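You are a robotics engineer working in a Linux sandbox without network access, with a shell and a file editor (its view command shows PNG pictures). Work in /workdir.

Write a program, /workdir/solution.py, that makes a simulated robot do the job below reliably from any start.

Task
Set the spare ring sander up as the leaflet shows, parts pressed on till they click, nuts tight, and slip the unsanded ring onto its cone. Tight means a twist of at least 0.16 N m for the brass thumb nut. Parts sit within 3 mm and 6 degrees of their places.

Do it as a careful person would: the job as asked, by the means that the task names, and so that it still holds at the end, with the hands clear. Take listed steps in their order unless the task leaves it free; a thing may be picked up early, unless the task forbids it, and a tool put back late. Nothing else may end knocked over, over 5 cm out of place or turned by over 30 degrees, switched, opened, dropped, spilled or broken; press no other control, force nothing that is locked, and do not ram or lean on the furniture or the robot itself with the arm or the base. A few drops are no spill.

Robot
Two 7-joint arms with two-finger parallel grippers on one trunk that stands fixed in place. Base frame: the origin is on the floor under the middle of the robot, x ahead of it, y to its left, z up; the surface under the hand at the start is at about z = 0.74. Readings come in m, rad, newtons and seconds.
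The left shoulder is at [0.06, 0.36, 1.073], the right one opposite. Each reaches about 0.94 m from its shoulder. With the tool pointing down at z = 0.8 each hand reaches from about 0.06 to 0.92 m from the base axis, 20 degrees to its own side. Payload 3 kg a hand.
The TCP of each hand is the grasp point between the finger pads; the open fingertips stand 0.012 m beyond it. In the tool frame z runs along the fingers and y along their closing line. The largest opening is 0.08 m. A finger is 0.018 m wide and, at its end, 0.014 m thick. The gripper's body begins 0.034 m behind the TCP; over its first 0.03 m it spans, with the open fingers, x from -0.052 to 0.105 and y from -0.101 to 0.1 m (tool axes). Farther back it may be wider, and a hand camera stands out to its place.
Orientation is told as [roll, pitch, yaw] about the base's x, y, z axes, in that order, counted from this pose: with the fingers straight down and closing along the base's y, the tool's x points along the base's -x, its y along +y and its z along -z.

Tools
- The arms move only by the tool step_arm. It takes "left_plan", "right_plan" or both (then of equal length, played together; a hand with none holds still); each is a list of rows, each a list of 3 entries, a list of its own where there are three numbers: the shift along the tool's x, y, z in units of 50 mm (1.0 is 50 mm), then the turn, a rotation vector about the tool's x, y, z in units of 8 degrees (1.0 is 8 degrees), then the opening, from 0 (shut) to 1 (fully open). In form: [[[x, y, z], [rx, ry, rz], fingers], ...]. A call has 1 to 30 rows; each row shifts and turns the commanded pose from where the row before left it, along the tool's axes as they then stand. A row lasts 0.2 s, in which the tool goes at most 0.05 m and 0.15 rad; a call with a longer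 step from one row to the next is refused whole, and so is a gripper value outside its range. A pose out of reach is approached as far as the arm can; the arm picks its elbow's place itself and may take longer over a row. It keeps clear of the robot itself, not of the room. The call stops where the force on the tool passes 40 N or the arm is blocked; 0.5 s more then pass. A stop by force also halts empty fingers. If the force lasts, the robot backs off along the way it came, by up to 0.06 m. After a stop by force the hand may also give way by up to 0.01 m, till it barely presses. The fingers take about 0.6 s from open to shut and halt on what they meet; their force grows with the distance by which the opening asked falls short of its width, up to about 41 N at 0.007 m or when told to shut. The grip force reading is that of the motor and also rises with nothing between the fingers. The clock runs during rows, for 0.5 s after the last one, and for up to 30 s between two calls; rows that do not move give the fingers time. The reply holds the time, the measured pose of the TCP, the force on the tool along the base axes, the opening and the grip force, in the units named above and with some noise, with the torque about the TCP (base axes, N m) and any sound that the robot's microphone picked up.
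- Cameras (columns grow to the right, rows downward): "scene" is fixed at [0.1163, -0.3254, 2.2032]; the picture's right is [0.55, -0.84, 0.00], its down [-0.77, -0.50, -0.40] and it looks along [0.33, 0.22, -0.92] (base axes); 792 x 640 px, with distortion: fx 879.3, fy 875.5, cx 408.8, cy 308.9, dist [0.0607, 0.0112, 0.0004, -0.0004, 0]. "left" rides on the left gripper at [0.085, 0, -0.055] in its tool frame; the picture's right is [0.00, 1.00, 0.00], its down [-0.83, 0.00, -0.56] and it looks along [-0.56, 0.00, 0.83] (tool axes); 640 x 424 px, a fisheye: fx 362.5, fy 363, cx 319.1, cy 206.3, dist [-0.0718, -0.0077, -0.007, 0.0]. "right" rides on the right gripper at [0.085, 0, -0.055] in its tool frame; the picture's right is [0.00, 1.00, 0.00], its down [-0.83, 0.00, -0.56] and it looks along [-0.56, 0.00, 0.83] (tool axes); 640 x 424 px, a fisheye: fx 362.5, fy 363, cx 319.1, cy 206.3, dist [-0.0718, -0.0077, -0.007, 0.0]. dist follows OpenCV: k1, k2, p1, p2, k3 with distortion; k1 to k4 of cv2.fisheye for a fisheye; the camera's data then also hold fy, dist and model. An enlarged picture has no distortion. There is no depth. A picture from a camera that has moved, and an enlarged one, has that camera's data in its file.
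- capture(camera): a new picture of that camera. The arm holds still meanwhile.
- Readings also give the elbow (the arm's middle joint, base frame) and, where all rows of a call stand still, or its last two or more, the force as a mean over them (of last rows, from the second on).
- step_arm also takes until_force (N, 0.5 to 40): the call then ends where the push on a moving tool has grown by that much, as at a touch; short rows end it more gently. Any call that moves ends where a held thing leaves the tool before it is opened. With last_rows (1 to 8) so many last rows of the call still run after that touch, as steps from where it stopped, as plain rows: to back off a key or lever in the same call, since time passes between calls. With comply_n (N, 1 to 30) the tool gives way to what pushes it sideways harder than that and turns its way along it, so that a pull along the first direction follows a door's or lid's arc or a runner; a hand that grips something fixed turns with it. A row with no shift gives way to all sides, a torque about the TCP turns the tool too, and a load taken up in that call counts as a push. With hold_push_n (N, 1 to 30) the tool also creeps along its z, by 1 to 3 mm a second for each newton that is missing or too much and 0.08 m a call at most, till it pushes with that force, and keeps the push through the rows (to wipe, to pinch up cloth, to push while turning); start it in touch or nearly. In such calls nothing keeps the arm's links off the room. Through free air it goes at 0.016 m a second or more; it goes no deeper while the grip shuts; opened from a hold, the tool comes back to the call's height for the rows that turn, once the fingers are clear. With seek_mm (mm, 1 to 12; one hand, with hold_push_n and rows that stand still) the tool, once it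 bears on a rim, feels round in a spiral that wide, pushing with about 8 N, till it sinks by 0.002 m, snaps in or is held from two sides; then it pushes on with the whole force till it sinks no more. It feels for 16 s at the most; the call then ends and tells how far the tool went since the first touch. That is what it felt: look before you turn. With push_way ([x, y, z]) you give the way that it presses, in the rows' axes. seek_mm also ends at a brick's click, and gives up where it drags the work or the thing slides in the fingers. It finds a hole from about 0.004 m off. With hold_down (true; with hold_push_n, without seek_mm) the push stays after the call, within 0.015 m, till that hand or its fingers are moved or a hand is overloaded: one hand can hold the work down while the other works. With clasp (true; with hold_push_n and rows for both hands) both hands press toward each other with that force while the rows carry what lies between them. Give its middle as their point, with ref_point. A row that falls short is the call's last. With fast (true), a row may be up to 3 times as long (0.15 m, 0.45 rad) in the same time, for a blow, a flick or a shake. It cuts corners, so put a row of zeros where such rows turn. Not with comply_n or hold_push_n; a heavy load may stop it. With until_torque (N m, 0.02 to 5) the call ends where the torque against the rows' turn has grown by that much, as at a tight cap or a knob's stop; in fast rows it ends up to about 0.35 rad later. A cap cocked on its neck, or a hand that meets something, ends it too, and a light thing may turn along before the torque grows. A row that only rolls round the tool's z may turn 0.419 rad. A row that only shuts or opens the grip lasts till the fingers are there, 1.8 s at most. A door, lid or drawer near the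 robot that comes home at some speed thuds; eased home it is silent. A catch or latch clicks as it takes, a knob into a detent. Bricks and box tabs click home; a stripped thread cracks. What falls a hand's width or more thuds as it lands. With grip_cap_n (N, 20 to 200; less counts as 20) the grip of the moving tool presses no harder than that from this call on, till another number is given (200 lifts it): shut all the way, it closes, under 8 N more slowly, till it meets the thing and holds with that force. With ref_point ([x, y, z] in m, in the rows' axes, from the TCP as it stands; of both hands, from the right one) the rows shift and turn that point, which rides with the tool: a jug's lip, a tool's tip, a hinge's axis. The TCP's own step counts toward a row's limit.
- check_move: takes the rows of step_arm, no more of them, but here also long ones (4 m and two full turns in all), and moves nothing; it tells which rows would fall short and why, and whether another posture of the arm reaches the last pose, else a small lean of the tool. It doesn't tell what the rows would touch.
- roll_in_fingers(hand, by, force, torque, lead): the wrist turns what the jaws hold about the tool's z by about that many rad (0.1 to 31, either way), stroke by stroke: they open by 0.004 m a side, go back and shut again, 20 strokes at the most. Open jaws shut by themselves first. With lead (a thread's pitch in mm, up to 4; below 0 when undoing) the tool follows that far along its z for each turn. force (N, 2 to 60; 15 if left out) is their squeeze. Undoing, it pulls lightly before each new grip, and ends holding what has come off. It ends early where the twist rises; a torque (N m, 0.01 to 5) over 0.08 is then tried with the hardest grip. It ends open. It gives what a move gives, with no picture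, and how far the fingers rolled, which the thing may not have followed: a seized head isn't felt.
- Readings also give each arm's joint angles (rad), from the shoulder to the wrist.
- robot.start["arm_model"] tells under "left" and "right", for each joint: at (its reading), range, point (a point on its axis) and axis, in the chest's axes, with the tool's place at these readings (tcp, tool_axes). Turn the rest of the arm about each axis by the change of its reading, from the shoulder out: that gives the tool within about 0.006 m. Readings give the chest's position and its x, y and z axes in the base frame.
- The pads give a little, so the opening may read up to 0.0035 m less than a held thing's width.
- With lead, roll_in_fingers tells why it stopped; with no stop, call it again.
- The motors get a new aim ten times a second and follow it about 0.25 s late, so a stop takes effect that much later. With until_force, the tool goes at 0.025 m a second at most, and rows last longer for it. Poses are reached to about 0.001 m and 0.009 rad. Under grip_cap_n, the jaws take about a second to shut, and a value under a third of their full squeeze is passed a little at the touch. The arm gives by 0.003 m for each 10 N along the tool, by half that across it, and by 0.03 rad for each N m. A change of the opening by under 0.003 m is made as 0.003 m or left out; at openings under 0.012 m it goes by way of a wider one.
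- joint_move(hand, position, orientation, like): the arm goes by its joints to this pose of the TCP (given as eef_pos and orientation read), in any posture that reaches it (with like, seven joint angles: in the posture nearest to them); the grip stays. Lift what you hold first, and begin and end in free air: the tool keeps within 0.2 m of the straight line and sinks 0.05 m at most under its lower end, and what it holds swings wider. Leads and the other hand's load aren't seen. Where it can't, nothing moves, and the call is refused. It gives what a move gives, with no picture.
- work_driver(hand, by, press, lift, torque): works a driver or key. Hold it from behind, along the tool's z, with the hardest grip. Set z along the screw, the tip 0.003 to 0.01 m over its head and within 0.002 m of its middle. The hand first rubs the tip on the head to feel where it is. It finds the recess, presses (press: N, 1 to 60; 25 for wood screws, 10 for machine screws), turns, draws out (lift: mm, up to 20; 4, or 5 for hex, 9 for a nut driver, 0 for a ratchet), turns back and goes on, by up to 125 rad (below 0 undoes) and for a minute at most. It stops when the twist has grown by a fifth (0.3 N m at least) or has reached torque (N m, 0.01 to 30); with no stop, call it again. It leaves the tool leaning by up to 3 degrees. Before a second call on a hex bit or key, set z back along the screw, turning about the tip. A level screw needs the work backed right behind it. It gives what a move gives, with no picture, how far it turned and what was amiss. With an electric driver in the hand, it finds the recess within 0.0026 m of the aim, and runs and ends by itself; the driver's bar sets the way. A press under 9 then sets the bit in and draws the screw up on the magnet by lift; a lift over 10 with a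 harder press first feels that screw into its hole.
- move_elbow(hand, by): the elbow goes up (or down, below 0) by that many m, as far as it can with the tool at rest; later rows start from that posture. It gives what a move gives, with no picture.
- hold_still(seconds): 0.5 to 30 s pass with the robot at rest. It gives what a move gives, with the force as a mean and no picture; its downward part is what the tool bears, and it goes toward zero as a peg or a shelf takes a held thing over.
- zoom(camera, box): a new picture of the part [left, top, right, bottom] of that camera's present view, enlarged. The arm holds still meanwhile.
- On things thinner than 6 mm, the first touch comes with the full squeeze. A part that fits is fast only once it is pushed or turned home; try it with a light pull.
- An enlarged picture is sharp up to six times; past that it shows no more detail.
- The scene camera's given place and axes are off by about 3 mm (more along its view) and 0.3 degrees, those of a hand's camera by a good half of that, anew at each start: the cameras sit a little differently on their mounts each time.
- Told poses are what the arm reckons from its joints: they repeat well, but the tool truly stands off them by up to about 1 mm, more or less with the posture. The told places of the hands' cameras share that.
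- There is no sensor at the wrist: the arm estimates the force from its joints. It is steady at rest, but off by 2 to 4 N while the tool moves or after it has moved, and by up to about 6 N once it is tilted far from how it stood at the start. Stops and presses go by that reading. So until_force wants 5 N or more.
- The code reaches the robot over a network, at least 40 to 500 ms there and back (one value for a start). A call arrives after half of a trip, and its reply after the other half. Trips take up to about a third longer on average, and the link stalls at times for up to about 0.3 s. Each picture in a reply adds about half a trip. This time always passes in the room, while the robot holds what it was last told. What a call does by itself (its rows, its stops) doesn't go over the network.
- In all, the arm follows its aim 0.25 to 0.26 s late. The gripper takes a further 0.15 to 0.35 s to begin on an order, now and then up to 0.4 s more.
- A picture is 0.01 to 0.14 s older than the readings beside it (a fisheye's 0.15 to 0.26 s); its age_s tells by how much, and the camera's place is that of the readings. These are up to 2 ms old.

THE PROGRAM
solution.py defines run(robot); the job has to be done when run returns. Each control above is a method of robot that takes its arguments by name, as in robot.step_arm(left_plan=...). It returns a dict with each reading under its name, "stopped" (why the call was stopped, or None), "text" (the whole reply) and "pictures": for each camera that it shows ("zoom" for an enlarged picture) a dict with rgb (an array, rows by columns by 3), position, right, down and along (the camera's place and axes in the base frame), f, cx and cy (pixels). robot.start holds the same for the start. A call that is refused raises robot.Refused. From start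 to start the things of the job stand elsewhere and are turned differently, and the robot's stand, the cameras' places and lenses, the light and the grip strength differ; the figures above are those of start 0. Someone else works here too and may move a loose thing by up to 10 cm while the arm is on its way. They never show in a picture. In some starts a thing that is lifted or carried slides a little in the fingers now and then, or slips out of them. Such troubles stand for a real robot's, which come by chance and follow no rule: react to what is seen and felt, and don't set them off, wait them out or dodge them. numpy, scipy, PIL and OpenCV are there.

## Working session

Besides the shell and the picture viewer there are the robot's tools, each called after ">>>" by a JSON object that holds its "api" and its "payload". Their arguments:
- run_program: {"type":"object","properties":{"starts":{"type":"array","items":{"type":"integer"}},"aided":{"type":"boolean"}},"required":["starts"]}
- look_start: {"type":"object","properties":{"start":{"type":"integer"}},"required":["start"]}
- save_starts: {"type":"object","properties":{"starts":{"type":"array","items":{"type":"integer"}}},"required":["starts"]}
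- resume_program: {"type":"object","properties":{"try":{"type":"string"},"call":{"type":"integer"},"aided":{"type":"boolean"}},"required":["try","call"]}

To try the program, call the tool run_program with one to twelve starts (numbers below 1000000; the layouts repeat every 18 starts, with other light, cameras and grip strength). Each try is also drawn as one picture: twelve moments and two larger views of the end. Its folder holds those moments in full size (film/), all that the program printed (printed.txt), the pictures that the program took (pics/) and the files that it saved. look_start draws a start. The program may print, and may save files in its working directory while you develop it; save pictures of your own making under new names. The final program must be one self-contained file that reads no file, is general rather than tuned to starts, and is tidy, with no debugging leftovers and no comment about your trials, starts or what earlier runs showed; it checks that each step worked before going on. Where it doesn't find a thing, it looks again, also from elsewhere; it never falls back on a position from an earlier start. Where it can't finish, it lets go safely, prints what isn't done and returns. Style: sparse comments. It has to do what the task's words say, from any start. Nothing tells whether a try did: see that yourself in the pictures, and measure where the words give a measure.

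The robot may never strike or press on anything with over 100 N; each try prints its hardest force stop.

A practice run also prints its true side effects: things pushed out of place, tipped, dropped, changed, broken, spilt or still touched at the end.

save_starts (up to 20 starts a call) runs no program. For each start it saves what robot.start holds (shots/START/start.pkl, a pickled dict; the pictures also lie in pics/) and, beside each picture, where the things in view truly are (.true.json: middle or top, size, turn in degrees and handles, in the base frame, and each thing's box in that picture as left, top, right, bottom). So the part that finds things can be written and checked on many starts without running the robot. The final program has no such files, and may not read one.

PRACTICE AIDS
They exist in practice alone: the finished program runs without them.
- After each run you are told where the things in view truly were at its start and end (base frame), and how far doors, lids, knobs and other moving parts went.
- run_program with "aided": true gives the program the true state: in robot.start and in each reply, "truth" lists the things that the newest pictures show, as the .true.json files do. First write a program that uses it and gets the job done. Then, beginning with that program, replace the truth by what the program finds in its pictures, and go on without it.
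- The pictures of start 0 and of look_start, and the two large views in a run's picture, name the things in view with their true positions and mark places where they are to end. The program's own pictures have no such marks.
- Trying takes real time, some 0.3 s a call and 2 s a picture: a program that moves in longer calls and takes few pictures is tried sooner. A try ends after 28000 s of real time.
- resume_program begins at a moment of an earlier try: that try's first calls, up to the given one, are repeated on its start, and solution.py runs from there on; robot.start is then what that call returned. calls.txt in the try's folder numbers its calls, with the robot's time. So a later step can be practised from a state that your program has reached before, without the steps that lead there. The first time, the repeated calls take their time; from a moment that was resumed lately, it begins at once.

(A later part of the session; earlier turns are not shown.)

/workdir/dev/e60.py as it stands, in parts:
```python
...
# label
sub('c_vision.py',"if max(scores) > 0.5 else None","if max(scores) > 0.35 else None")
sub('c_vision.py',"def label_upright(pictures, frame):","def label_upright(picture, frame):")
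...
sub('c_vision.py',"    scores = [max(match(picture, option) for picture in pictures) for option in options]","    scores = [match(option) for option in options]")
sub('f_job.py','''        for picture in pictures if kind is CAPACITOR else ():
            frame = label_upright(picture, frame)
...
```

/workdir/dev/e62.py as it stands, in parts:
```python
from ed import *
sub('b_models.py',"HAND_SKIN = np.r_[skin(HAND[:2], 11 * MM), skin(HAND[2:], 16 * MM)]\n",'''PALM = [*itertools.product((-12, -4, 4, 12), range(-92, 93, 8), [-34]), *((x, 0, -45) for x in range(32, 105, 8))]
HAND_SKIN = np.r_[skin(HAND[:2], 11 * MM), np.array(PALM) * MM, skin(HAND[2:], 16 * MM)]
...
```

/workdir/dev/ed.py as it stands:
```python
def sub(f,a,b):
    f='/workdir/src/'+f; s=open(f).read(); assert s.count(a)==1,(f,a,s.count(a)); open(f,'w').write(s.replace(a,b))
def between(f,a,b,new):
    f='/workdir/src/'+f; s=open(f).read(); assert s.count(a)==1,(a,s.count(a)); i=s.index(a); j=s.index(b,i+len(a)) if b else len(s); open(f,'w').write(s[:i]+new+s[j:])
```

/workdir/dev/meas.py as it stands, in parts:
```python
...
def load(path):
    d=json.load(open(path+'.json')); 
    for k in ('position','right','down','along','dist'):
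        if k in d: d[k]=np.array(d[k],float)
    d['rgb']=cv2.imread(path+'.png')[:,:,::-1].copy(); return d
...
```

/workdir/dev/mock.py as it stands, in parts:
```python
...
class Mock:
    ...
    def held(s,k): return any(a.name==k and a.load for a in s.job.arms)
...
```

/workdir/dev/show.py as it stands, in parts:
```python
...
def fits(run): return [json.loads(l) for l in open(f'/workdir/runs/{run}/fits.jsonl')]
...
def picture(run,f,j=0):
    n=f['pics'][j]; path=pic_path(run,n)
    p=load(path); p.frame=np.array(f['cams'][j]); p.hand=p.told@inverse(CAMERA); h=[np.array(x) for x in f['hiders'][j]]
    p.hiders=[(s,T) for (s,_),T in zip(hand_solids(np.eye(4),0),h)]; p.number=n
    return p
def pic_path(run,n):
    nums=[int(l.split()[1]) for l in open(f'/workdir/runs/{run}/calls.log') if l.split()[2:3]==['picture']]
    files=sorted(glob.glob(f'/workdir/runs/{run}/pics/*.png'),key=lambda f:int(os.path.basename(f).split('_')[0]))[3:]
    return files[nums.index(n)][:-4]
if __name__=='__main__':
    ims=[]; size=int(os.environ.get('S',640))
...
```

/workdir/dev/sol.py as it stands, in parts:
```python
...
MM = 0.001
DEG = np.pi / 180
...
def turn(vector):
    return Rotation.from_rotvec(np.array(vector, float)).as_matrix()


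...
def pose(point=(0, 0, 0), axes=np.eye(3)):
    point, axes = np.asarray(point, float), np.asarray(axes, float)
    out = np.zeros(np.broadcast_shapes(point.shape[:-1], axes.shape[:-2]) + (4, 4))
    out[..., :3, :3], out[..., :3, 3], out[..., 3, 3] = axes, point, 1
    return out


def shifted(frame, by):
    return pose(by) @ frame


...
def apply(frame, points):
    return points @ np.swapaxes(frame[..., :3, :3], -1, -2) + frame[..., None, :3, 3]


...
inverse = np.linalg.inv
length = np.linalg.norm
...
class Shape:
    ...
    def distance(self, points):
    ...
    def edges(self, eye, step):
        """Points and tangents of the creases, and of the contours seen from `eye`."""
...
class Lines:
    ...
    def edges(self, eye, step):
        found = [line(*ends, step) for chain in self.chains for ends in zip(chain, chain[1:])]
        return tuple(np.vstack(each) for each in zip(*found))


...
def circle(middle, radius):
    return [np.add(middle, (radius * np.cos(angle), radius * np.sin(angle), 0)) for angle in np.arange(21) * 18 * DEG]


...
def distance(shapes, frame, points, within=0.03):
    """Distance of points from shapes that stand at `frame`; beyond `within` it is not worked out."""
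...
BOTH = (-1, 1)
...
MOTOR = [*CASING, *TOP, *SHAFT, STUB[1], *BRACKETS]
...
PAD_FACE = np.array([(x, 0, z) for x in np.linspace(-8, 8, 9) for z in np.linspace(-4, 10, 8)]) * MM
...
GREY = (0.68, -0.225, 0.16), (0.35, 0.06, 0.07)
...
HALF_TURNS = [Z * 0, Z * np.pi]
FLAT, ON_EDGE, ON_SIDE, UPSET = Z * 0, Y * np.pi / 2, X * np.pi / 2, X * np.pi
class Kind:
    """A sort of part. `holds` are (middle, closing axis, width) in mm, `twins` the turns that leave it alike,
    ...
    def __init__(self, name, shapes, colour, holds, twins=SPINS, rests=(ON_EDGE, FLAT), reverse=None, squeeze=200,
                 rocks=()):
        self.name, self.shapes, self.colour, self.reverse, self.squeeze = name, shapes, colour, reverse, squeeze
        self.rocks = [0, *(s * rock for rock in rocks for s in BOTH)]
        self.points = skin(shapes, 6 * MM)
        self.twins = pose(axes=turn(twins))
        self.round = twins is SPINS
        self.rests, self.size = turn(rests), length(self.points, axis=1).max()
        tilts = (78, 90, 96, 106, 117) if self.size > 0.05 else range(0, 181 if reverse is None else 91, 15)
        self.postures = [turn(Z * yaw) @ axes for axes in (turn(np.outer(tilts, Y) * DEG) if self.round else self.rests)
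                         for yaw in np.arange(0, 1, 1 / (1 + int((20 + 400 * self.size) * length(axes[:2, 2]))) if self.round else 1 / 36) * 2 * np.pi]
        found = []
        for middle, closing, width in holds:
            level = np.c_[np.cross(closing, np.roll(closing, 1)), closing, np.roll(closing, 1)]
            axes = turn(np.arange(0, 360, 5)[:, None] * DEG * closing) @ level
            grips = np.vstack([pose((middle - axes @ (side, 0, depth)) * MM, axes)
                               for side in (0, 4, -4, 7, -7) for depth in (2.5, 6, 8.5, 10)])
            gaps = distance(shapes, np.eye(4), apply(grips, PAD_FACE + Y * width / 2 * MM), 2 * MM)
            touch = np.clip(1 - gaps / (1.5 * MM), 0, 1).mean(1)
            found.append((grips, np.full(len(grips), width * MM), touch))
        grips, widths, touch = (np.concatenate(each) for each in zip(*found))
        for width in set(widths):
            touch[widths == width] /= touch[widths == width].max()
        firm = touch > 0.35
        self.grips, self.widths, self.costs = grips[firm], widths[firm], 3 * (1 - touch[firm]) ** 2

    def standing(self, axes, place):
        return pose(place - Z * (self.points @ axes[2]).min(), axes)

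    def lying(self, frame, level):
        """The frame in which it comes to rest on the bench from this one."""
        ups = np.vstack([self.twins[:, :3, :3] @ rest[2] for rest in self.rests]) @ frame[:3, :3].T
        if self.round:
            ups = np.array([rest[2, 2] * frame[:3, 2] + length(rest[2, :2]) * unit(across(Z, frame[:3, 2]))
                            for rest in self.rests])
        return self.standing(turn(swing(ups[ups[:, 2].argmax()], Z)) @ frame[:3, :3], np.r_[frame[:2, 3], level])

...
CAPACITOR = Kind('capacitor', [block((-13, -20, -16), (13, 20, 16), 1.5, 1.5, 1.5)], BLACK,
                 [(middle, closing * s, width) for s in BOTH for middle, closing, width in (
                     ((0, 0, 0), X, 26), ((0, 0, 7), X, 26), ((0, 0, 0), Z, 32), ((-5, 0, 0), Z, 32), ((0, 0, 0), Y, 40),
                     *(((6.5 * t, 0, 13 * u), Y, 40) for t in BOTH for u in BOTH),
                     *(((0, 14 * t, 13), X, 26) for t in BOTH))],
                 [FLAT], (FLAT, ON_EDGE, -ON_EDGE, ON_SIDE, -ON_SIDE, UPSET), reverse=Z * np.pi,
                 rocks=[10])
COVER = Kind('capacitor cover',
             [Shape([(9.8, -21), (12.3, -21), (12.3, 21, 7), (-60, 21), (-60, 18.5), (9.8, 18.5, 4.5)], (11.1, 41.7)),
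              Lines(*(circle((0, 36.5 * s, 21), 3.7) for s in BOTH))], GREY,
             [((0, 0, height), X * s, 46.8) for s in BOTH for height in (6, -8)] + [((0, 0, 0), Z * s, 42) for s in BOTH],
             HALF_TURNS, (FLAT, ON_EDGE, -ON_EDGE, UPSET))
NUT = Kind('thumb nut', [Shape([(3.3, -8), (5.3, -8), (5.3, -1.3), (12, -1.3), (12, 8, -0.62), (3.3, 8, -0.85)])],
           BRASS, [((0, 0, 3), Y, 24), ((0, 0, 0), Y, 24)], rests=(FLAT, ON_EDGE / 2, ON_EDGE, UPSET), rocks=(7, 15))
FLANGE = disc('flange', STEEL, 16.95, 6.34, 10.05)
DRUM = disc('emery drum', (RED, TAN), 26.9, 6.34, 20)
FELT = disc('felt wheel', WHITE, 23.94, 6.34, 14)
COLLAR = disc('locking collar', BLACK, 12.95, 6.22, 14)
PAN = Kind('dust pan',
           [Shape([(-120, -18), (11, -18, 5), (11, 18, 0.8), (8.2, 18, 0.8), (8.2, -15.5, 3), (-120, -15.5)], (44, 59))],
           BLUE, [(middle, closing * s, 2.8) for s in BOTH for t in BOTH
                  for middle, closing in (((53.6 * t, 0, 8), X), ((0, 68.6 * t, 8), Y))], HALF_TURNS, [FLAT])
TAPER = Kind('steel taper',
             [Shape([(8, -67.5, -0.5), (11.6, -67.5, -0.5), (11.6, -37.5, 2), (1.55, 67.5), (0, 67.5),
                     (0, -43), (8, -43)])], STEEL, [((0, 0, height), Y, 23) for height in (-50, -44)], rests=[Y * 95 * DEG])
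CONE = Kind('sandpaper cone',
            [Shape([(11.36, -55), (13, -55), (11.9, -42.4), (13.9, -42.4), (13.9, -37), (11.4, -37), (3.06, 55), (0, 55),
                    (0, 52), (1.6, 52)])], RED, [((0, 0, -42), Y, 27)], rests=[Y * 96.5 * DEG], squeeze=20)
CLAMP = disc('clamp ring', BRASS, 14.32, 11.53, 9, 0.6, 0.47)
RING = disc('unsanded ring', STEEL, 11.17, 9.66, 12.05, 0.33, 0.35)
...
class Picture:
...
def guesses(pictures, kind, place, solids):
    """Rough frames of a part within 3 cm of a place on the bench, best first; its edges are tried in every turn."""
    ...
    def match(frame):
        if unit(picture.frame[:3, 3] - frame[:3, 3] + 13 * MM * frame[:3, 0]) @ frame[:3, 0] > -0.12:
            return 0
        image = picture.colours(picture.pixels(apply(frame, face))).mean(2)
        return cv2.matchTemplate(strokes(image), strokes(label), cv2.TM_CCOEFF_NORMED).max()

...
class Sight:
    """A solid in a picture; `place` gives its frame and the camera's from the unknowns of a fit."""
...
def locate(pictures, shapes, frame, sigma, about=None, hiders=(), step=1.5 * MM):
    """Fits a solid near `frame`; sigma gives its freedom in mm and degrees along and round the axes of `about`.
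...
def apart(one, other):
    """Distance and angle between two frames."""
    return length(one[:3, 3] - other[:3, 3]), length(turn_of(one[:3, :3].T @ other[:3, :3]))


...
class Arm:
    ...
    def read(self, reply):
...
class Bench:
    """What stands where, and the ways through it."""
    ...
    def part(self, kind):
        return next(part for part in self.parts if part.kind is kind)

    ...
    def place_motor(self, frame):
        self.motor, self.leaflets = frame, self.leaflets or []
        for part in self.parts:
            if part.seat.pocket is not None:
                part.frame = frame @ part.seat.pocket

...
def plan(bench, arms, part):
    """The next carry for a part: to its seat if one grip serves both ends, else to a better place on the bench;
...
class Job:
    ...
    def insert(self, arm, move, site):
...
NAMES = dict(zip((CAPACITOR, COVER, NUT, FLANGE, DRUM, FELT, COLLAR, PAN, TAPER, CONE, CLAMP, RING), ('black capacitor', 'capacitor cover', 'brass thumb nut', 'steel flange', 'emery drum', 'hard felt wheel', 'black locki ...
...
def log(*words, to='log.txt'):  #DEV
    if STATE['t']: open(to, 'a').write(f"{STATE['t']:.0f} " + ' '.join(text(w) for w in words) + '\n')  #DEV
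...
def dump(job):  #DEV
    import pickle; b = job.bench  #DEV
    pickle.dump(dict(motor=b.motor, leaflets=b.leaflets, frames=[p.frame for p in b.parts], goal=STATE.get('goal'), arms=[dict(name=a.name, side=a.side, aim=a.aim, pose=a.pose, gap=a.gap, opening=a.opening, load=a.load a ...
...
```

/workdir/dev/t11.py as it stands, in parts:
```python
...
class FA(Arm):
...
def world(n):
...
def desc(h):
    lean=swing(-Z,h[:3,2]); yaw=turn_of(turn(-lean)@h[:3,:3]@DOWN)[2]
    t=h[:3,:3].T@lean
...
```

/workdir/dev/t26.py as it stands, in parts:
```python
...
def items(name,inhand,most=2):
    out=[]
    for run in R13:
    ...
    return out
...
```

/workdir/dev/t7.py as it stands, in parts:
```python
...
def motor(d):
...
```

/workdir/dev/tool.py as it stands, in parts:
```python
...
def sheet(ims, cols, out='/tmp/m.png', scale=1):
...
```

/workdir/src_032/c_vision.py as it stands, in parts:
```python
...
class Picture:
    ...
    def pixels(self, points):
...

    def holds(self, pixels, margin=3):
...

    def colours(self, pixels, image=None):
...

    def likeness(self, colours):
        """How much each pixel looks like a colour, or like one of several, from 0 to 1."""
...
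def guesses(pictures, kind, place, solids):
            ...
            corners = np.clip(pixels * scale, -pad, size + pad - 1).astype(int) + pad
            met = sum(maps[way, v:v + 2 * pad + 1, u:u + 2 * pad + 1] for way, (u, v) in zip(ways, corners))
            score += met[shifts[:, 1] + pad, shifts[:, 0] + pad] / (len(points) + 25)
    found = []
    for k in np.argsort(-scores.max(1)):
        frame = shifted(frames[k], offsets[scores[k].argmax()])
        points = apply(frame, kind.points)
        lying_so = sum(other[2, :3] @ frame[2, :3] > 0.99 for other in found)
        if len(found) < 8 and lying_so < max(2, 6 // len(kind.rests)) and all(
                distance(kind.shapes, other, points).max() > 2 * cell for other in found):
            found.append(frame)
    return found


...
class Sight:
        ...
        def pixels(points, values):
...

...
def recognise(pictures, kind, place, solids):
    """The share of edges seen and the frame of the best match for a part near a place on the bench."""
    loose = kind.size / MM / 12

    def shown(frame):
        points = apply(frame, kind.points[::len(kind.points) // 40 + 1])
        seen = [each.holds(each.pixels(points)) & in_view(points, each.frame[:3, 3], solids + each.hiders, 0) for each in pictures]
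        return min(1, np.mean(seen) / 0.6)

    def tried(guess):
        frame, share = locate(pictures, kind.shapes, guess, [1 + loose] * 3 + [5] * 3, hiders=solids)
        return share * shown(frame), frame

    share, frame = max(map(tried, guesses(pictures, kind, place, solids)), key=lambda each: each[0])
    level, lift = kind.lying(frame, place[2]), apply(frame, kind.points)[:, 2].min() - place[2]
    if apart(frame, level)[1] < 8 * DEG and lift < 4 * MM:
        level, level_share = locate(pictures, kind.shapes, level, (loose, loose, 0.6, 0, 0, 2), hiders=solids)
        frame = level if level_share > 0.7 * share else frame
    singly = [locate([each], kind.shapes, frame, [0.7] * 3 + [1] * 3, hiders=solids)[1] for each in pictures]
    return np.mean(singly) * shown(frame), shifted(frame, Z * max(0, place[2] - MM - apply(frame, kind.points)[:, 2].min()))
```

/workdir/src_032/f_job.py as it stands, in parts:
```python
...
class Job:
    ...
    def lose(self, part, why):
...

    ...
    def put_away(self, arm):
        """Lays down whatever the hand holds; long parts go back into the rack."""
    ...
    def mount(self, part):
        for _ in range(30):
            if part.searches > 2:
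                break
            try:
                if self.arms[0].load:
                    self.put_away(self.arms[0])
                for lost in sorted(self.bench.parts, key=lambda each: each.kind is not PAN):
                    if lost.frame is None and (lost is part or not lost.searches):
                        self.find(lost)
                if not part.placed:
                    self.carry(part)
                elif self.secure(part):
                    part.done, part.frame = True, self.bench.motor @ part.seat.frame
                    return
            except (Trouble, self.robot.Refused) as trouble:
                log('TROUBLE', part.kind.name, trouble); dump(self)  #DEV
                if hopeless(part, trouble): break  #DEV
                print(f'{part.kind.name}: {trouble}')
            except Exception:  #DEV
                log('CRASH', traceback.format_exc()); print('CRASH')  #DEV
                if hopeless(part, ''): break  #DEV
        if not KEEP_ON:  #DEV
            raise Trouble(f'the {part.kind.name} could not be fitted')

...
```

```bash
cd /workdir/dev; export OMP_NUM_THREADS=1 OPENBLAS_NUM_THREADS=1
python - <<'E'
from ed import *
between('b_models.py',"             [((0, 0, height), X * s, 46.8) for s in BOTH","NUT = Kind(", """             [(middle, closing * s, width) for s in BOTH for middle, closing, width in (
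                 ((0, 0, 6), X, 46.8), ((0, 0, -8), X, 46.8), *(((0, 32 * t, 6 * u - 3), X, 46.8) for t in BOTH for u in BOTH),
                 *(((15 * t, 45.5 * u, 0), Z, 42) for t in BOTH for u in BOTH))],
             HALF_TURNS, (FLAT, ON_SIDE, -ON_SIDE, ON_EDGE, -ON_EDGE, UPSET))
COVER.costs += 3 * (np.abs(COVER.grips[:, 1, 3]) > 15 * MM)
""")
sub('b_models.py',"""            gaps = distance(shapes, np.eye(4), apply(grips, PAD_FACE + Y * width / 2 * MM), 2 * MM)
            touch = np.clip(1 - gaps / (1.5 * MM), 0, 1).mean(1)
""","""            gaps = [distance(shapes, np.eye(4), apply(grips, PAD_FACE + Y * s * width / 2 * MM), 2 * MM) for s in BOTH]
            touch = np.clip(1 - np.array(gaps) / (1.5 * MM), 0, 1).mean(2).min(0)
""")
sub('b_models.py',"""        tilts = (78, 90, 96, 106, 117) if self.size > 0.05 else range(0, 181 if reverse is None else 91, 15)
        self.postures = [turn(Z * yaw) @ axes for axes in (turn(np.outer(tilts, Y) * DEG) if self.round else self.rests)
                         for yaw in np.arange(0, 1, 1 / (1 + int((20 + 400 * self.size) * length(axes[:2, 2]))) if self.round else 1 / 36) * 2 * np.pi]
""","""        tilts = (78, 90, 96, 106, 117) if self.size > 0.05 else range(0, 181 if reverse is None else 91, 15)
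        self.postures = []
        for axes in turn(np.outer(tilts, Y) * DEG) if self.round else self.rests:
            count = 1 + int((20 + 400 * self.size) * length(axes[:2, 2])) if self.round else 36
            span = 2 * np.pi / (1 if self.round else len(twins))
            self.postures += list(turn(np.outer(np.arange(count) * span / count, Z)) @ axes)
""")
E
cat > t65.py <<'E'
import sys,time; sys.path.insert(0,'/workdir/dev')
t=time.time()
from tool import *
print('import',time.time()-t)
import types,glob
old=types.ModuleType('old'); exec(''.join(open(f).read() for f in sorted(glob.glob('/workdir/src_032/[ab]_*.py'))),old.__dict__)
import sol
for n in 'CAPACITOR COVER NUT FLANGE DRUM FELT COLLAR PAN TAPER CONE CLAMP RING'.split():
    a,b=getattr(old,n),getattr(sol,n); print(n,len(a.grips),len(b.grips),len(a.postures),len(b.postures),a.costs.mean().round(3),b.costs.mean().round(3))
def case(rest,place,n=0):
    pass
E
python t65.py
cat > t66.py <<'E'
from t11 import *
for n,place in ((0,(.45,.2)),(0,(.72,.33)),(16,(.45,-.1))):
  for r in (1,3,5):
    for yaw in (0,50,100):
        b=world(n); b.parts[0].frame=b.motor@b.parts[0].seat.frame; b.parts[0].placed=True; b.parts[2].frame=b.parts[3].frame=None
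        p=b.parts[1]; p.frame=COVER.standing(turn(Z*yaw*DEG)@COVER.rests[r],np.array((*place,.74))); arms=[FA(1),FA(-1)]; s=f'{n} {place} r{r} {yaw}'; t=time.time()
        for _ in range(5):
            m=plan(b,arms,p)
            if not m: s+=' NONE'; break
            s+=f' | {m.arm.name} {desc(m.source[0])}>{desc(m.target[0])} w{m.width*1000:.0f} c{m.cost:.1f} up{np.round(m.frame[2,:3]).astype(int)}'
            p.frame=m.frame
            if m.seated: s+=' SEAT'; break
        print(s,f'[{time.time()-t:.0f}s]',flush=True)
E
timeout 500 python t66.py
```

```text
import 4.994804859161377
CAPACITOR 26396 26396 216 216 0.231 0.231
COVER 7420 18396 144 216 0.02 2.111
NUT 2693 2693 202 202 0.32 0.32
FLANGE 4248 4248 121 121 1.596 1.596
DRUM 4168 4168 140 140 1.633 1.633
FELT 4184 4184 131 131 1.657 1.657
COLLAR 4260 4260 114 114 1.613 1.613
PAN 11520 11520 36 36 0.053 0.053
TAPER 2770 2770 232 232 0.265 0.265
CONE 1416 1416 207 207 0.377 0.377
CLAMP 4068 4068 115 115 1.57 1.57
RING 4320 4320 112 112 1.614 1.614
0 (0.45, 0.2) r1 0 | L -90/45>-90/-45 w47 c4.9 up[0 0 1] SEAT [6s]
0 (0.45, 0.2) r1 50 | L -40/45>-90/-45 w47 c4.9 up[0 0 1] SEAT [8s]
0 (0.45, 0.2) r1 100 | L 10/45>-90/-45 w47 c4.9 up[0 0 1] SEAT [5s]
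0 (0.45, 0.2) r3 0 | L -90/35>180/-55 w42 c5.0 up[0 1 0] | L -90/45>-90/-45 w47 c4.9 up[0 0 1] SEAT [6s]
0 (0.45, 0.2) r3 50 | R 140/35>120/-55 w42 c5.5 up[0 1 0] | L -150/-45>90/45 w47 c4.9 up[0 0 1] SEAT [9s]
0 (0.45, 0.2) r3 100 | R -170/35>120/-55 w42 c5.5 up[0 1 0] | L -150/-45>90/45 w47 c4.9 up[0 0 1] SEAT [10s]
0 (0.45, 0.2) r5 0 | L -90/45>-120/-45 w47 c2.0 up[0 1 0] | L -120/45>-90/-45 w47 c4.9 up[0 0 1] SEAT [6s]
0 (0.45, 0.2) r5 50 | L -40/45>-120/-45 w47 c2.0 up[0 1 0] | L -120/45>-90/-45 w47 c4.9 up[0 0 1] SEAT [6s]
0 (0.45, 0.2) r5 100 | L 10/45>-120/-45 w47 c2.0 up[0 1 0] | L -120/45>-90/-45 w47 c4.9 up[0 0 1] SEAT [6s]
0 (0.72, 0.33) r1 0 | L -90/45>-90/-45 w47 c4.9 up[0 0 1] SEAT [2s]
0 (0.72, 0.33) r1 50 | L -40/40>-90/-50 w47 c4.9 up[0 0 1] SEAT [1s]
0 (0.72, 0.33) r1 100 | L 10/35>-90/-55 w47 c4.9 up[0 0 1] SEAT [1s]
0 (0.72, 0.33) r3 0 | L 90/35>-120/-55 w42 c5.0 up[0 1 0] | L 150/40>-90/-50 w47 c6.2 up[0 0 1] SEAT [4s]
0 (0.72, 0.33) r3 50 | L 140/35>-120/-55 w42 c5.6 up[0 1 0] | L 150/40>-90/-50 w47 c6.2 up[0 0 1] SEAT [4s]
0 (0.72, 0.33) r3 100 | L -170/-10>-60/-10 w42 c3.1 up[-1  0  0] | L -60/30>-60/-60 w42 c5.3 up[0 1 0] | L -150/45>-90/-45 w47 c5.1 up[0 0 1] SEAT [16s]
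0 (0.72, 0.33) r5 0 | L 90/45>-60/-45 w47 c2.0 up[0 1 0] | L -60/45>-90/-45 w47 c4.9 up[0 0 1] SEAT [7s]
0 (0.72, 0.33) r5 50 | L -40/-35>120/55 w47 c3.0 up[0 1 0] | L -60/45>-90/-45 w47 c4.9 up[0 0 1] SEAT [7s]
0 (0.72, 0.33) r5 100 | L -170/-30>120/60 w47 c2.6 up[0 1 0] | L -60/45>-90/-45 w47 c4.9 up[0 0 1] SEAT [9s]
16 (0.45, -0.1) r1 0 | L -90/45>-90/-45 w47 c4.9 up[0 0 1] SEAT [10s]
16 (0.45, -0.1) r1 50 | L -40/45>-90/-45 w47 c4.9 up[0 0 1] SEAT [7s]
16 (0.45, -0.1) r1 100 | L -170/-45>90/45 w47 c4.9 up[0 0 1] SEAT [6s]
16 (0.45, -0.1) r3 0 | L -90/35>180/-55 w42 c5.0 up[0 1 0] | L -90/45>-90/-45 w47 c4.9 up[0 0 1] SEAT [9s]
16 (0.45, -0.1) r3 50 | L -40/30>180/-60 w42 c5.1 up[0 1 0] | L -90/45>-90/-45 w47 c4.9 up[0 0 1] SEAT [10s]
16 (0.45, -0.1) r3 100 | L -170/35>-150/-55 w42 c5.0 up[0 1 0] | R 120/45>90/-45 w47 c5.4 up[0 0 1] SEAT [6s]
16 (0.45, -0.1) r5 0 | L -90/45>-120/-45 w47 c2.0 up[0 1 0] | L -120/45>-90/-45 w47 c4.9 up[0 0 1] SEAT [6s]
16 (0.45, -0.1) r5 50 | L -40/45>-120/-45 w47 c2.0 up[0 1 0] | L -120/45>-90/-45 w47 c4.9 up[0 0 1] SEAT [6s]
16 (0.45, -0.1) r5 100 | L 10/45>-120/-45 w47 c2.0 up[0 1 0] | L -120/45>-90/-45 w47 c4.9 up[0 0 1] SEAT [6s]
```

```bash
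cd /workdir/dev; export OMP_NUM_THREADS=1 OPENBLAS_NUM_THREADS=1
cat > ids.py <<'E'
"""every close look of the saved runs"""
from show import *
import re
KINDS={k.name:k for k in NAMES}
def looks(run):
    F=fits(run); out=[]; last=None; name=None; motor=None
    for l in open(f'/workdir/runs/{run}/log.txt'):
        if m:=re.match(r'(\d+) fit (.*?) \[(\d+) (\d+)\] share',l): name=m[2]; last=[int(m[3]),int(m[4])]
        if m:=re.match(r'(\d+) identify \[(.*?)\] share (\S+) \[(.*?)\] up \[(.*?)\]',l):
            v=lambda s:np.array(s.split(),float)
            out.append(dict(run=run,t=int(m[1]),name=name,pics=last,place=v(m[2])*MM,share=float(m[3]),at=v(m[4])*MM,up=v(m[5])))
    return out
def setup(d):
    run=d['run']; F=fits(run); f=[f for f in F if f['pics']==d['pics']][0]
    b=Bench(); b.place_motor(pose(np.r_[np.array([g for g in F if g['name']=='TOP'][0]['frame'])[:2,3],.74]))
    b.leaflets=[np.array(max([g for g in F if g['name']=='LEAFLET_RIM'][-3:],key=lambda g:g['share'])['frame'])]
    kind=KINDS[d['name']]
    return [picture(run,f,j) for j in range(2)],kind,np.r_[d['place'][:2],.74],b.solids(b.part(kind),MOTOR)
RUNS=[r for r in sorted(r.split('/')[-1] for r in glob.glob('/workdir/runs/0*')) if len(glob.glob(f"/workdir/runs/{r}/pics/*.png"))>20 and os.path.exists(f'/workdir/runs/{r}/fits.jsonl')]
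E
cat > t67.py <<'E'
from ids import *
from multiprocessing import Pool
def one(d):
    ps,kind,place,solids=setup(d); loose=kind.size/MM/12; res=[]; t=time.time()
    for g in guesses(ps,kind,place,solids):
        fr,sh=locate(ps,kind.shapes,g,[1+loose]*3+[5]*3,hiders=solids)
        n=sum(len(Sight(p,kind.shapes,None,solids).edges(fr,p.frame)[0]) for p in ps)
        res.append((sh,n,fr))
    return d,res,time.time()-t
if __name__=='__main__':
    D=[d for r in RUNS for d in looks(r) if d['name']=='capacitor cover' and (d['share']>.55 or (d['run'],d['t']) in (('032_start88',850),('032_start88',940)))]
    print(len(D))
    with Pool(2) as p: R=p.map(one,D,1)
    pickle.dump(R,open('/tmp/t67.pkl','wb'))
    for d,res,t in R:
        best={}
        for sh,n,fr in res:
            k=np.abs(fr[2,:3]).argmax(); k='XYZ'[k]+('-' if k==2 and fr[2,2]<0 else '')
            if sh>best.get(k,(0,))[0]: best[k]=(sh,n,apply(fr,COVER.points)[:,2].min()-.74)
        print(d['run'][1:3],d['run'][9:],d['t'],d['share'],d['up'].round().astype(int),' '.join(f'{k}:{s:.2f}x{n}@{z*1000:.0f}' for k,(s,n,z) in sorted(best.items(),key=lambda e:-e[1][0])[:3]),f'{t:.0f}s')
E
timeout 570 python t67.py
```

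```text
53
27 0 115 0.94 [0 0 1] Z:0.87x574@-1 X:0.52x526@-9 Z-:0.49x974@-7 10s
27 13 116 0.96 [0 0 1] Z:0.86x531@-1 X:0.56x496@1 Z-:0.52x906@-5 8s
27 5 84 0.92 [0 0 1] Z:0.90x531@0 X:0.47x500@-2 Z-:0.47x903@-4 8s
27 6 109 0.92 [0 0 1] X:0.55x573@-14 Z-:0.41x1028@-6 Y:0.37x565@-12 9s
28 0 110 0.92 [0 0 1] Z:0.84x528@-0 X:0.55x748@-10 Z-:0.54x852@-5 9s
28 5 86 0.92 [0 0 1] Z:0.90x532@0 Z-:0.50x903@-5 X:0.48x495@-2 8s
28 6 110 0.92 [0 0 1] Z:0.74x576@-3 X:0.54x571@-13 Z-:0.41x1028@-6 9s
28 7 104 0.91 [0 0 1] X:0.54x798@-10 Z-:0.49x903@-5 Y:0.31x779@-3 9s
29 66 131 0.96 [0 0 1] Z:0.94x530@-0 X:0.53x494@-2 Z-:0.51x906@-6 8s
29 67 111 0.97 [0 0 1] Z:0.79x532@-2 X:0.55x570@-8 Z-:0.49x906@-4 8s
29 68 110 0.96 [0 0 1] Z:0.93x531@-0 X:0.50x496@-0 Z-:0.49x906@-6 9s
29 68 311 0.87 [0 0 1] Z:0.78x575@-1 X:0.49x567@-9 Z-:0.48x979@-6 9s
29 68 346 0.87 [0 0 1] Z:0.87x576@-0 Z-:0.54x1032@-6 X:0.43x812@-5 9s
29 68 382 0.86 [0 0 1] Z:0.86x578@0 X:0.59x573@-3 Z-:0.53x980@-4 9s
29 68 445 0.91 [0 0 1] Z:0.72x576@1 Z-:0.49x1033@-5 X:0.46x828@-7 9s
29 69 85 0.9 [0 0 1] Z:0.86x573@-1 X:0.57x577@-8 Z-:0.50x1024@-4 9s
29 69 246 0.93 [0 0 1] Z:0.75x578@1 X:0.54x527@-8 Z-:0.50x981@-5 10s
29 70 199 0.93 [0 0 1] Z:0.76x530@-1 X:0.54x501@-4 Z-:0.46x888@-6 8s
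29 71 128 0.86 [0 0 1] Z:0.64x577@-3 X:0.49x812@-11 Z-:0.39x955@-5 7s
29 72 104 0.93 [0 0 1] Z:0.78x575@-1 X:0.51x523@-9 Z-:0.48x976@-6 7s
29 73 94 0.91 [0 0 1] Z:0.83x576@-1 X:0.54x576@-7 Z-:0.46x1009@-4 7s
29 74 353 0.91 [0 0 1] Z:0.90x584@-1 X:0.55x501@-2 Z-:0.52x966@-6 7s
29 75 94 0.92 [0 0 1] Z:0.75x576@-0 X:0.60x817@-11 Z-:0.52x1035@-6 7s
29 76 104 0.94 [0 0 1] Z:0.87x573@-2 X:0.45x799@-4 Z-:0.39x903@-5 7s
29 77 92 0.94 [0 0 1] Z:0.93x588@0 X:0.55x571@-4 Z-:0.50x953@-5 7s
32 78 118 0.86 [0 0 1] Z:0.76x575@-1 X:0.51x571@-5 Z-:0.45x1056@-4 7s
32 79 98 0.93 [0 0 1] Z:0.93x529@-0 X:0.51x500@-4 Z-:0.48x888@-6 6s
32 80 106 0.9 [0 0 1] Z:0.90x576@-1 X:0.54x809@-11 Z-:0.46x954@-5 7s
32 81 115 0.94 [0 0 1] Z:0.79x597@-0 X:0.56x1019@-1 Z-:0.44x1020@-5 8s
32 82 140 0.89 [0 0 1] Z:0.81x577@-1 X:0.55x569@-4 Z-:0.45x984@-5 8s
32 83 96 0.91 [0 0 1] Z:0.90x531@-0 X:0.50x501@-4 Z-:0.43x888@-4 8s
32 84 109 0.96 [0 0 1] Z:0.94x531@0 Z-:0.52x905@-6 X:0.50x499@-2 9s
32 85 119 0.92 [0 0 1] Z:0.90x529@-0 X:0.56x498@-3 Z-:0.49x904@-5 9s
32 86 89 0.87 [0 0 1] Z:0.87x527@1 X:0.54x580@-6 Z-:0.42x907@-1 10s
32 86 310 0.9 [0 0 1] Z:0.90x579@1 Z-:0.50x1050@-5 X:0.47x810@-6 9s
32 86 346 0.85 [0 0 1] Z:0.78x515@0 X:0.52x519@-8 Z-:0.51x939@-4 9s
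32 86 379 0.88 [0 0 1] Z:0.87x533@1 Z-:0.51x992@-5 X:0.47x806@-13 7s
32 86 412 0.91 [0 0 1] Z:0.92x591@1 X:0.55x526@-9 Z-:0.51x990@-5 7s
32 87 158 0.89 [0 0 1] Z:0.74x572@-1 X:0.57x576@-6 Z-:0.49x1024@-3 7s
32 88 121 0.56 [-1  0  0] Z:0.92x530@-1 X:0.56x497@-4 Z-:0.48x905@-5 6s
32 88 525 0.9 [0 0 1] Z:0.89x578@-0 X:0.53x524@-9 Z-:0.51x995@-5 8s
32 88 759 0.79 [0 0 1] Z-:0.65x1005@0 X:0.65x792@1 Y:0.39x461@-9 9s
32 88 818 0.78 [ 0  0 -1] Z-:0.77x1035@-1 Z:0.76x574@2 X:0.66x573@-2 9s
32 88 850 0.43 [-1  0  0] Y:0.45x474@-4 X:0.42x1051@-5 Z-:0.42x997@0 9s
32 88 903 0.82 [ 0  0 -1] Z-:0.80x1032@-1 Z:0.72x576@3 X:0.65x573@-1 9s
32 88 940 0.53 [ 0  0 -1] Z-:0.53x1052@0 X:0.51x1050@3 Y:0.46x529@-10 9s
32 88 1050 0.8 [0 0 1] Z:0.80x546@5 Z-:0.71x925@0 X:0.64x491@-4 10s
32 88 3181 0.74 [0 0 1] Z:0.70x530@1 Z-:0.61x888@-2 X:0.58x494@-5 9s
32 88 4795 0.83 [ 0  0 -1] Z-:0.80x851@-1 Z:0.76x532@5 X:0.62x450@-3 9s
32 88 4814 0.87 [0 0 1] Z:0.75x578@4 Z-:0.66x899@-1 X:0.62x467@2 10s
32 88 5041 0.77 [0 0 1] Z:0.76x526@4 Z-:0.64x904@-1 X:0.58x571@-0 8s
32 88 5255 0.85 [0 0 1] Z-:0.84x805@-2 Y:0.68x631@1 X:0.67x728@-2 9s
32 89 115 0.86 [0 0 1] Z:0.77x589@-1 Z-:0.45x995@-6 X:0.44x800@-3 7s
```

```bash
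cd /workdir/dev; export OMP_NUM_THREADS=1 OPENBLAS_NUM_THREADS=1
python - <<'E'
from ed import *
sub('c_vision.py',"        if len(found) < 8 and lying_so","        if len(found) < max(8, 2 * len(kind.rests)) and lying_so")
between('c_vision.py',"    def tried(guess):","    if apart(frame, level)[1] < 8 * DEG",'''    def lift(frame):
        return apply(frame, kind.points)[:, 2].min() - place[2]

    def tried(guess):
        """The fit from a guess, and its merit: the more edges it explains while resting on the bench, the better."""
        frame, share = locate(pictures, kind.shapes, guess, [1 + loose] * 3 + [5] * 3, hiders=solids)
        count = sum(len(Sight(each, kind.shapes, None, solids).edges(frame, each.frame)[0]) for each in pictures)
        return count * (share - 0.4 - min(0.08, 0.015 * abs(lift(frame)) / MM)), share * shown(frame), frame

    _, share, frame = max(map(tried, guesses(pictures, kind, place, solids)), key=lambda each: each[0])
    level = kind.lying(frame, place[2])
''')
sub('c_vision.py',"< 8 * DEG and lift < 4 * MM:","< 8 * DEG and lift(frame) < 4 * MM:")
sub('c_vision.py',"shifted(frame, Z * max(0, place[2] - MM - apply(frame, kind.points)[:, 2].min()))","shifted(frame, Z * max(0, -lift(frame) - MM))")
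E
cat > t68.py <<'E'
from ids import *
from multiprocessing import Pool
def one(d):
    ps,kind,place,solids=setup(d); t=time.time()
    sh,fr=recognise(ps,kind,place,solids); up=fr[2,:3]
    same=length(fr[:3,3]-d['at'])<.003 and (abs(abs(up)-abs(d['up'])).max()<.15 if kind is not NUT and kind is not COVER else abs(up[2]-d['up'][2])<.15)
    s=f"{'ok' if same and sh>d['share']-.08 else 'DIFF'} {d['run'][1:3]}/{d['run'][9:]} {d['t']} {kind.name[-5:]} old {d['share']} {d['at']*1000} {d['up']} new {sh:.2f} {np.round(fr[:3,3]*1000,1)} {up} {time.time()-t:.0f}s"
    open('/tmp/t68.txt','a').write(s+'\n')
if __name__=='__main__':
    open('/tmp/t68.txt','w')
    D=[d for r in RUNS if not sys.argv[1:] or r[:3] in sys.argv[1:] for d in looks(r) if d['share']>.5]
    print(len(D))
    with Pool(2) as p: p.map(one,D,1)
E
nohup python t68.py > /tmp/t68.out 2>&1 &
sleep 570; cat /tmp/t68.out; wc -l /tmp/t68.txt; grep DIFF /tmp/t68.txt
```

```text
239
161 /tmp/t68.txt
DIFF 27/6 79 t pan old 0.93 [ 763.2 -341.7  756.9] [0. 0. 1.] new 0.71 [ 763.1 -341.2  757.3] [0. 0. 1.] 5s
DIFF 29/66 145 b nut old 0.93 [804.2 193.6 748.4] [ 0. -0.  1.] new 0.78 [804.6 194.2 747.8] [-0.16 -0.09  0.98] 6s
DIFF 29/70 175 citor old 0.59 [585.2 252.5 760.9] [0.06 0.99 0.08] new 0.54 [582.5 260.6 760.9] [-0.07  0.99 -0.1 ] 6s
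DIFF 29/74 188 citor old 0.64 [877.6 146.2 760. ] [ 1.  0. -0.] new 0.77 [880.6 146.4 752. ] [-1. -0.  0.] 8s
```

```bash
sleep 300; cat /tmp/t68.out; wc -l /tmp/t68.txt; grep DIFF /tmp/t68.txt | tail -n +5; pgrep -f t68.py | wc -l
```

```text
239
237 /tmp/t68.txt
DIFF 32/88 121 cover old 0.56 [864.5 355.8 763.1] [-1.  0.  0.] new 0.93 [867.4 352.6 760.8] [-0.  0.  1.] 11s
DIFF 32/88 290 cover old 0.51 [896.  495.6 768.4] [0.96 0.05 0.26] new 0.56 [864.5 499.3 808.1] [-0.05  1.   -0.06] 11s
DIFF 32/88 316 cover old 0.53 [ 903.4 -665.5  764.4] [ 0.99  0.02 -0.16] new 0.39 [ 934.6 -670.9  795.3] [ 0.   -1.    0.03] 11s
DIFF 32/88 759 cover old 0.79 [947.8 148.1 766.6] [ 0.01 -0.    1.  ] new 0.78 [947.9 148.  761. ] [ 0. -0. -1.] 12s
DIFF 32/88 955 cover old 0.53 [428.3 130.8 764.9] [1.   0.   0.06] new 0.54 [428.3 126.8 765.2] [ 1.   -0.    0.06] 12s
DIFF 32/88 1050 cover old 0.8 [930.9 267.5 765.9] [0.02 0.   1.  ] new 0.80 [930.5 267.6 761. ] [ 0. -0. -1.] 12s
DIFF 32/88 3181 cover old 0.74 [442.5   -7.86 761.  ] [-0.  0.  1.] new 0.71 [441.8  -8.9 760.1] [-0. -0. -1.] 11s
DIFF 32/88 4814 cover old 0.87 [397.4 -57.6 765.6] [-0.01 -0.    1.  ] new 0.72 [397.4 -57.9 760.9] [ 0. -0. -1.] 12s
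DIFF 32/88 5041 cover old 0.77 [390.9 -43.7 765.9] [-0.02 -0.    1.  ] new 0.68 [391.  -43.5 760.9] [ 0.  0. -1.] 11s
DIFF 32/88 5255 cover old 0.85 [433.3 -59.2 765.3] [0. 0. 1.] new 0.83 [433.2 -59.2 760.1] [ 0. -0. -1.] 12s
3
```

```bash
cd /workdir/dev; export OMP_NUM_THREADS=1 OPENBLAS_NUM_THREADS=1; sleep 10; grep -c . /tmp/t68.txt; awk '{print $4=="pan"?"pan":$5, $0}' /tmp/t68.txt | grep -o "^[a-z]* \|new [0-9.]*" | paste - - | grep pan | awk '{printf "%s ",$3}'; echo
cat > t69.py <<'E'
from ids import *
import sol
for run,t in (('027_start6',79),('029_start66',145)):
    d=[d for d in looks(run) if d['t']==t][0]; ps,kind,place,solids=setup(d); loose=kind.size/MM/12
    for g in guesses(ps,kind,place,solids):
        fr,sh=locate(ps,kind.shapes,g,[1+loose]*3+[5]*3,hiders=solids)
        n=sum(len(Sight(p,kind.shapes,None,solids).edges(fr,p.frame)[0]) for p in ps)
        print(round(sh,2),n,fr[:3,3]*1000,fr[2,:3],np.arctan2(fr[1,0],fr[0,0])/DEG//1, '| guess',g[:3,3]*1000,np.arctan2(g[1,0],g[0,0])/DEG//1)
    print([round(recognise(ps,kind,place,solids)[0],2) for _ in range(4)])
E
python t69.py
```

```text
239
0.97 0.97 0.97 0.71 0.98 0.97 0.93 0.97 0.95 0.97 0.96 0.98 0.97 0.96 0.98 0.96 0.98 0.96 0.98 0.95 0.97 0.98 0.96 0.97 0.97 0.89 0.93 0.97 0.95 0.51 0.99 0.98 0.95 
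0.75 990 [ 765.08 -343.91  753.93] [-0.01 -0.    1.  ] 167.0 | guess [ 762.6 -341.9  758. ] 165.0
0.75 990 [ 765.07 -343.9   753.94] [-0.01 -0.    1.  ] 167.0 | guess [ 758.85 -338.16  758.  ] 175.0
0.75 990 [ 765.07 -343.9   753.93] [0.02 0.   1.  ] -13.0 | guess [ 755.1  -334.41  758.  ] 0.0
0.74 990 [ 765.09 -343.91  753.93] [-0.01 -0.    1.  ] 167.0 | guess [ 770.09 -338.16  758.  ] 155.0
0.3 859 [ 756.65 -334.    760.62] [0.15 0.01 0.99] -1.0 | guess [ 747.6  -330.66  758.  ] 5.0
0.44 975 [ 777.14 -359.6   753.52] [-0.05 -0.    1.  ] 76.0 | guess [ 781.34 -353.15  758.  ] 65.0
[np.float64(0.75), np.float64(0.93), np.float64(0.71), np.float64(0.93)]
0.71 329 [804.31 193.64 748.23] [ 0. -0.  1.] 0.0 | guess [804.45 193.26 748.  ] 0.0
0.73 364 [804.51 194.18 747.72] [-0.16 -0.1   0.98] -103.0 | guess [804.45 194.12 748.99] -103.0
0.65 329 [805.06 192.69 748.38] [-0.01  0.    1.  ] 154.0 | guess [805.31 192.4  748.99] 154.0
0.56 366 [806.84 194.7  751.73] [-0.35 -0.02  0.94] -139.0 | guess [807.04 194.99 749.38] -139.0
0.57 365 [805.54 195.03 749.52] [-0.3  -0.03  0.95] -111.0 | guess [805.31 195.85 749.38] -111.0
0.5 323 [804.51 193.04 753.85] [-0.08 -0.04 -1.  ] 179.0 | guess [805.31 193.26 750.57] 180.0
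0.51 320 [804.75 193.   752.89] [-0.17  0.02 -0.99] -129.0 | guess [805.31 193.26 750.57] -129.0
0.41 367 [806.58 194.3  749.25] [-0.67 -0.01  0.74] -152.0 | guess [807.9  194.99 749.24] -152.0
[np.float64(0.78), np.float64(0.79), np.float64(0.93), np.float64(0.78)]
```

```bash
cd /workdir/dev; export OMP_NUM_THREADS=1 OPENBLAS_NUM_THREADS=1
python - <<'E'
from ed import *
between('c_vision.py',"    level = kind.lying(frame, place[2])\n","    singly = [",'''    if lift(frame) < 4 * MM:
        level = kind.lying(frame, place[2])
        needed = share * np.interp(apart(frame, level)[1] / DEG, (6, 17), (0.7, 1))
        level, level_share = max((locate(pictures, kind.shapes, level, (loose, loose, 0.6, 0, 0, 2), hiders=solids)
                                  for _ in range(3)), key=lambda each: each[1])
        frame = level if level_share > needed else frame
''')
sub('f_job.py',"""                if self.arms[0].load:
                    self.put_away(self.arms[0])
                for lost""","""                if held := self.arms[0].load:
                    self.put_away(self.arms[0])
                    if held.seat.pocket is None:
                        self.lose(held, 'it has to be looked at anew')
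                for lost""")
E
python t69.py | grep float; cat > t70.py <<'E'
from ids import *
def tints(p):
    light=np.log(cv2.GaussianBlur(p.rgb,(0,0),.8)+6)
    t=np.dstack([light.mean(2),light[...,0]-light[...,1],light[...,2]-light[...,1]])
    w=t[...,1]-t[...,2]; lo,hi=np.percentile(w,(65,95)); wood=np.median(t[(w>=lo)&(w<=hi)],axis=0)
    return (t-wood).astype(np.float32)
run='032_start88'
files=sorted(glob.glob(f'/workdir/runs/{run}/pics/*.png'),key=lambda f:int(os.path.basename(f).split('_')[0]))[3:]
T=[(int(l.split()[0]),int(l.split()[1])) for l in open(f'/workdir/runs/{run}/calls.log') if l.split()[2:3]==['picture']]
ims=[]
for (t,n),f in zip(T,files):
    if 'zoom' not in f and 577<t<760:
        p=load(f[:-4]); c=np.array([[.948,.148,.77]]); u=p.pixels(c)
        if p.holds(u)[0] and (apply(inverse(p.frame),c)[0,2]>0):
            im=p.rgb.astype(np.uint8).copy(); cv2.circle(im,u[0].astype(int).tolist(),3,(0,255,0),-1)
            pts=c+np.array([(x,y,0) for x in (-.008,0,.008) for y in (-.008,0,.008)])
            print(t,np.median(p.colours(p.pixels(pts)[None],tints(p))[0],axis=0))
            ims+=[im,np.repeat((p.likeness(GREY)*255).astype(np.uint8)[...,None],3,2)]
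sheet(ims[:12],4,scale=.5)
E
python t70.py
```

```text
[np.float64(0.75), np.float64(0.93), np.float64(0.93), np.float64(0.75)]
[np.float64(0.93), np.float64(0.93), np.float64(0.93), np.float64(0.93)]
579 [-0.3  -0.23  0.15]
645 [-0.04 -0.24  0.16]
663 [-0.49 -0.23  0.13]
680 [-0.22 -0.23  0.15]
693 [ 0.39 -0.21  0.17]
```

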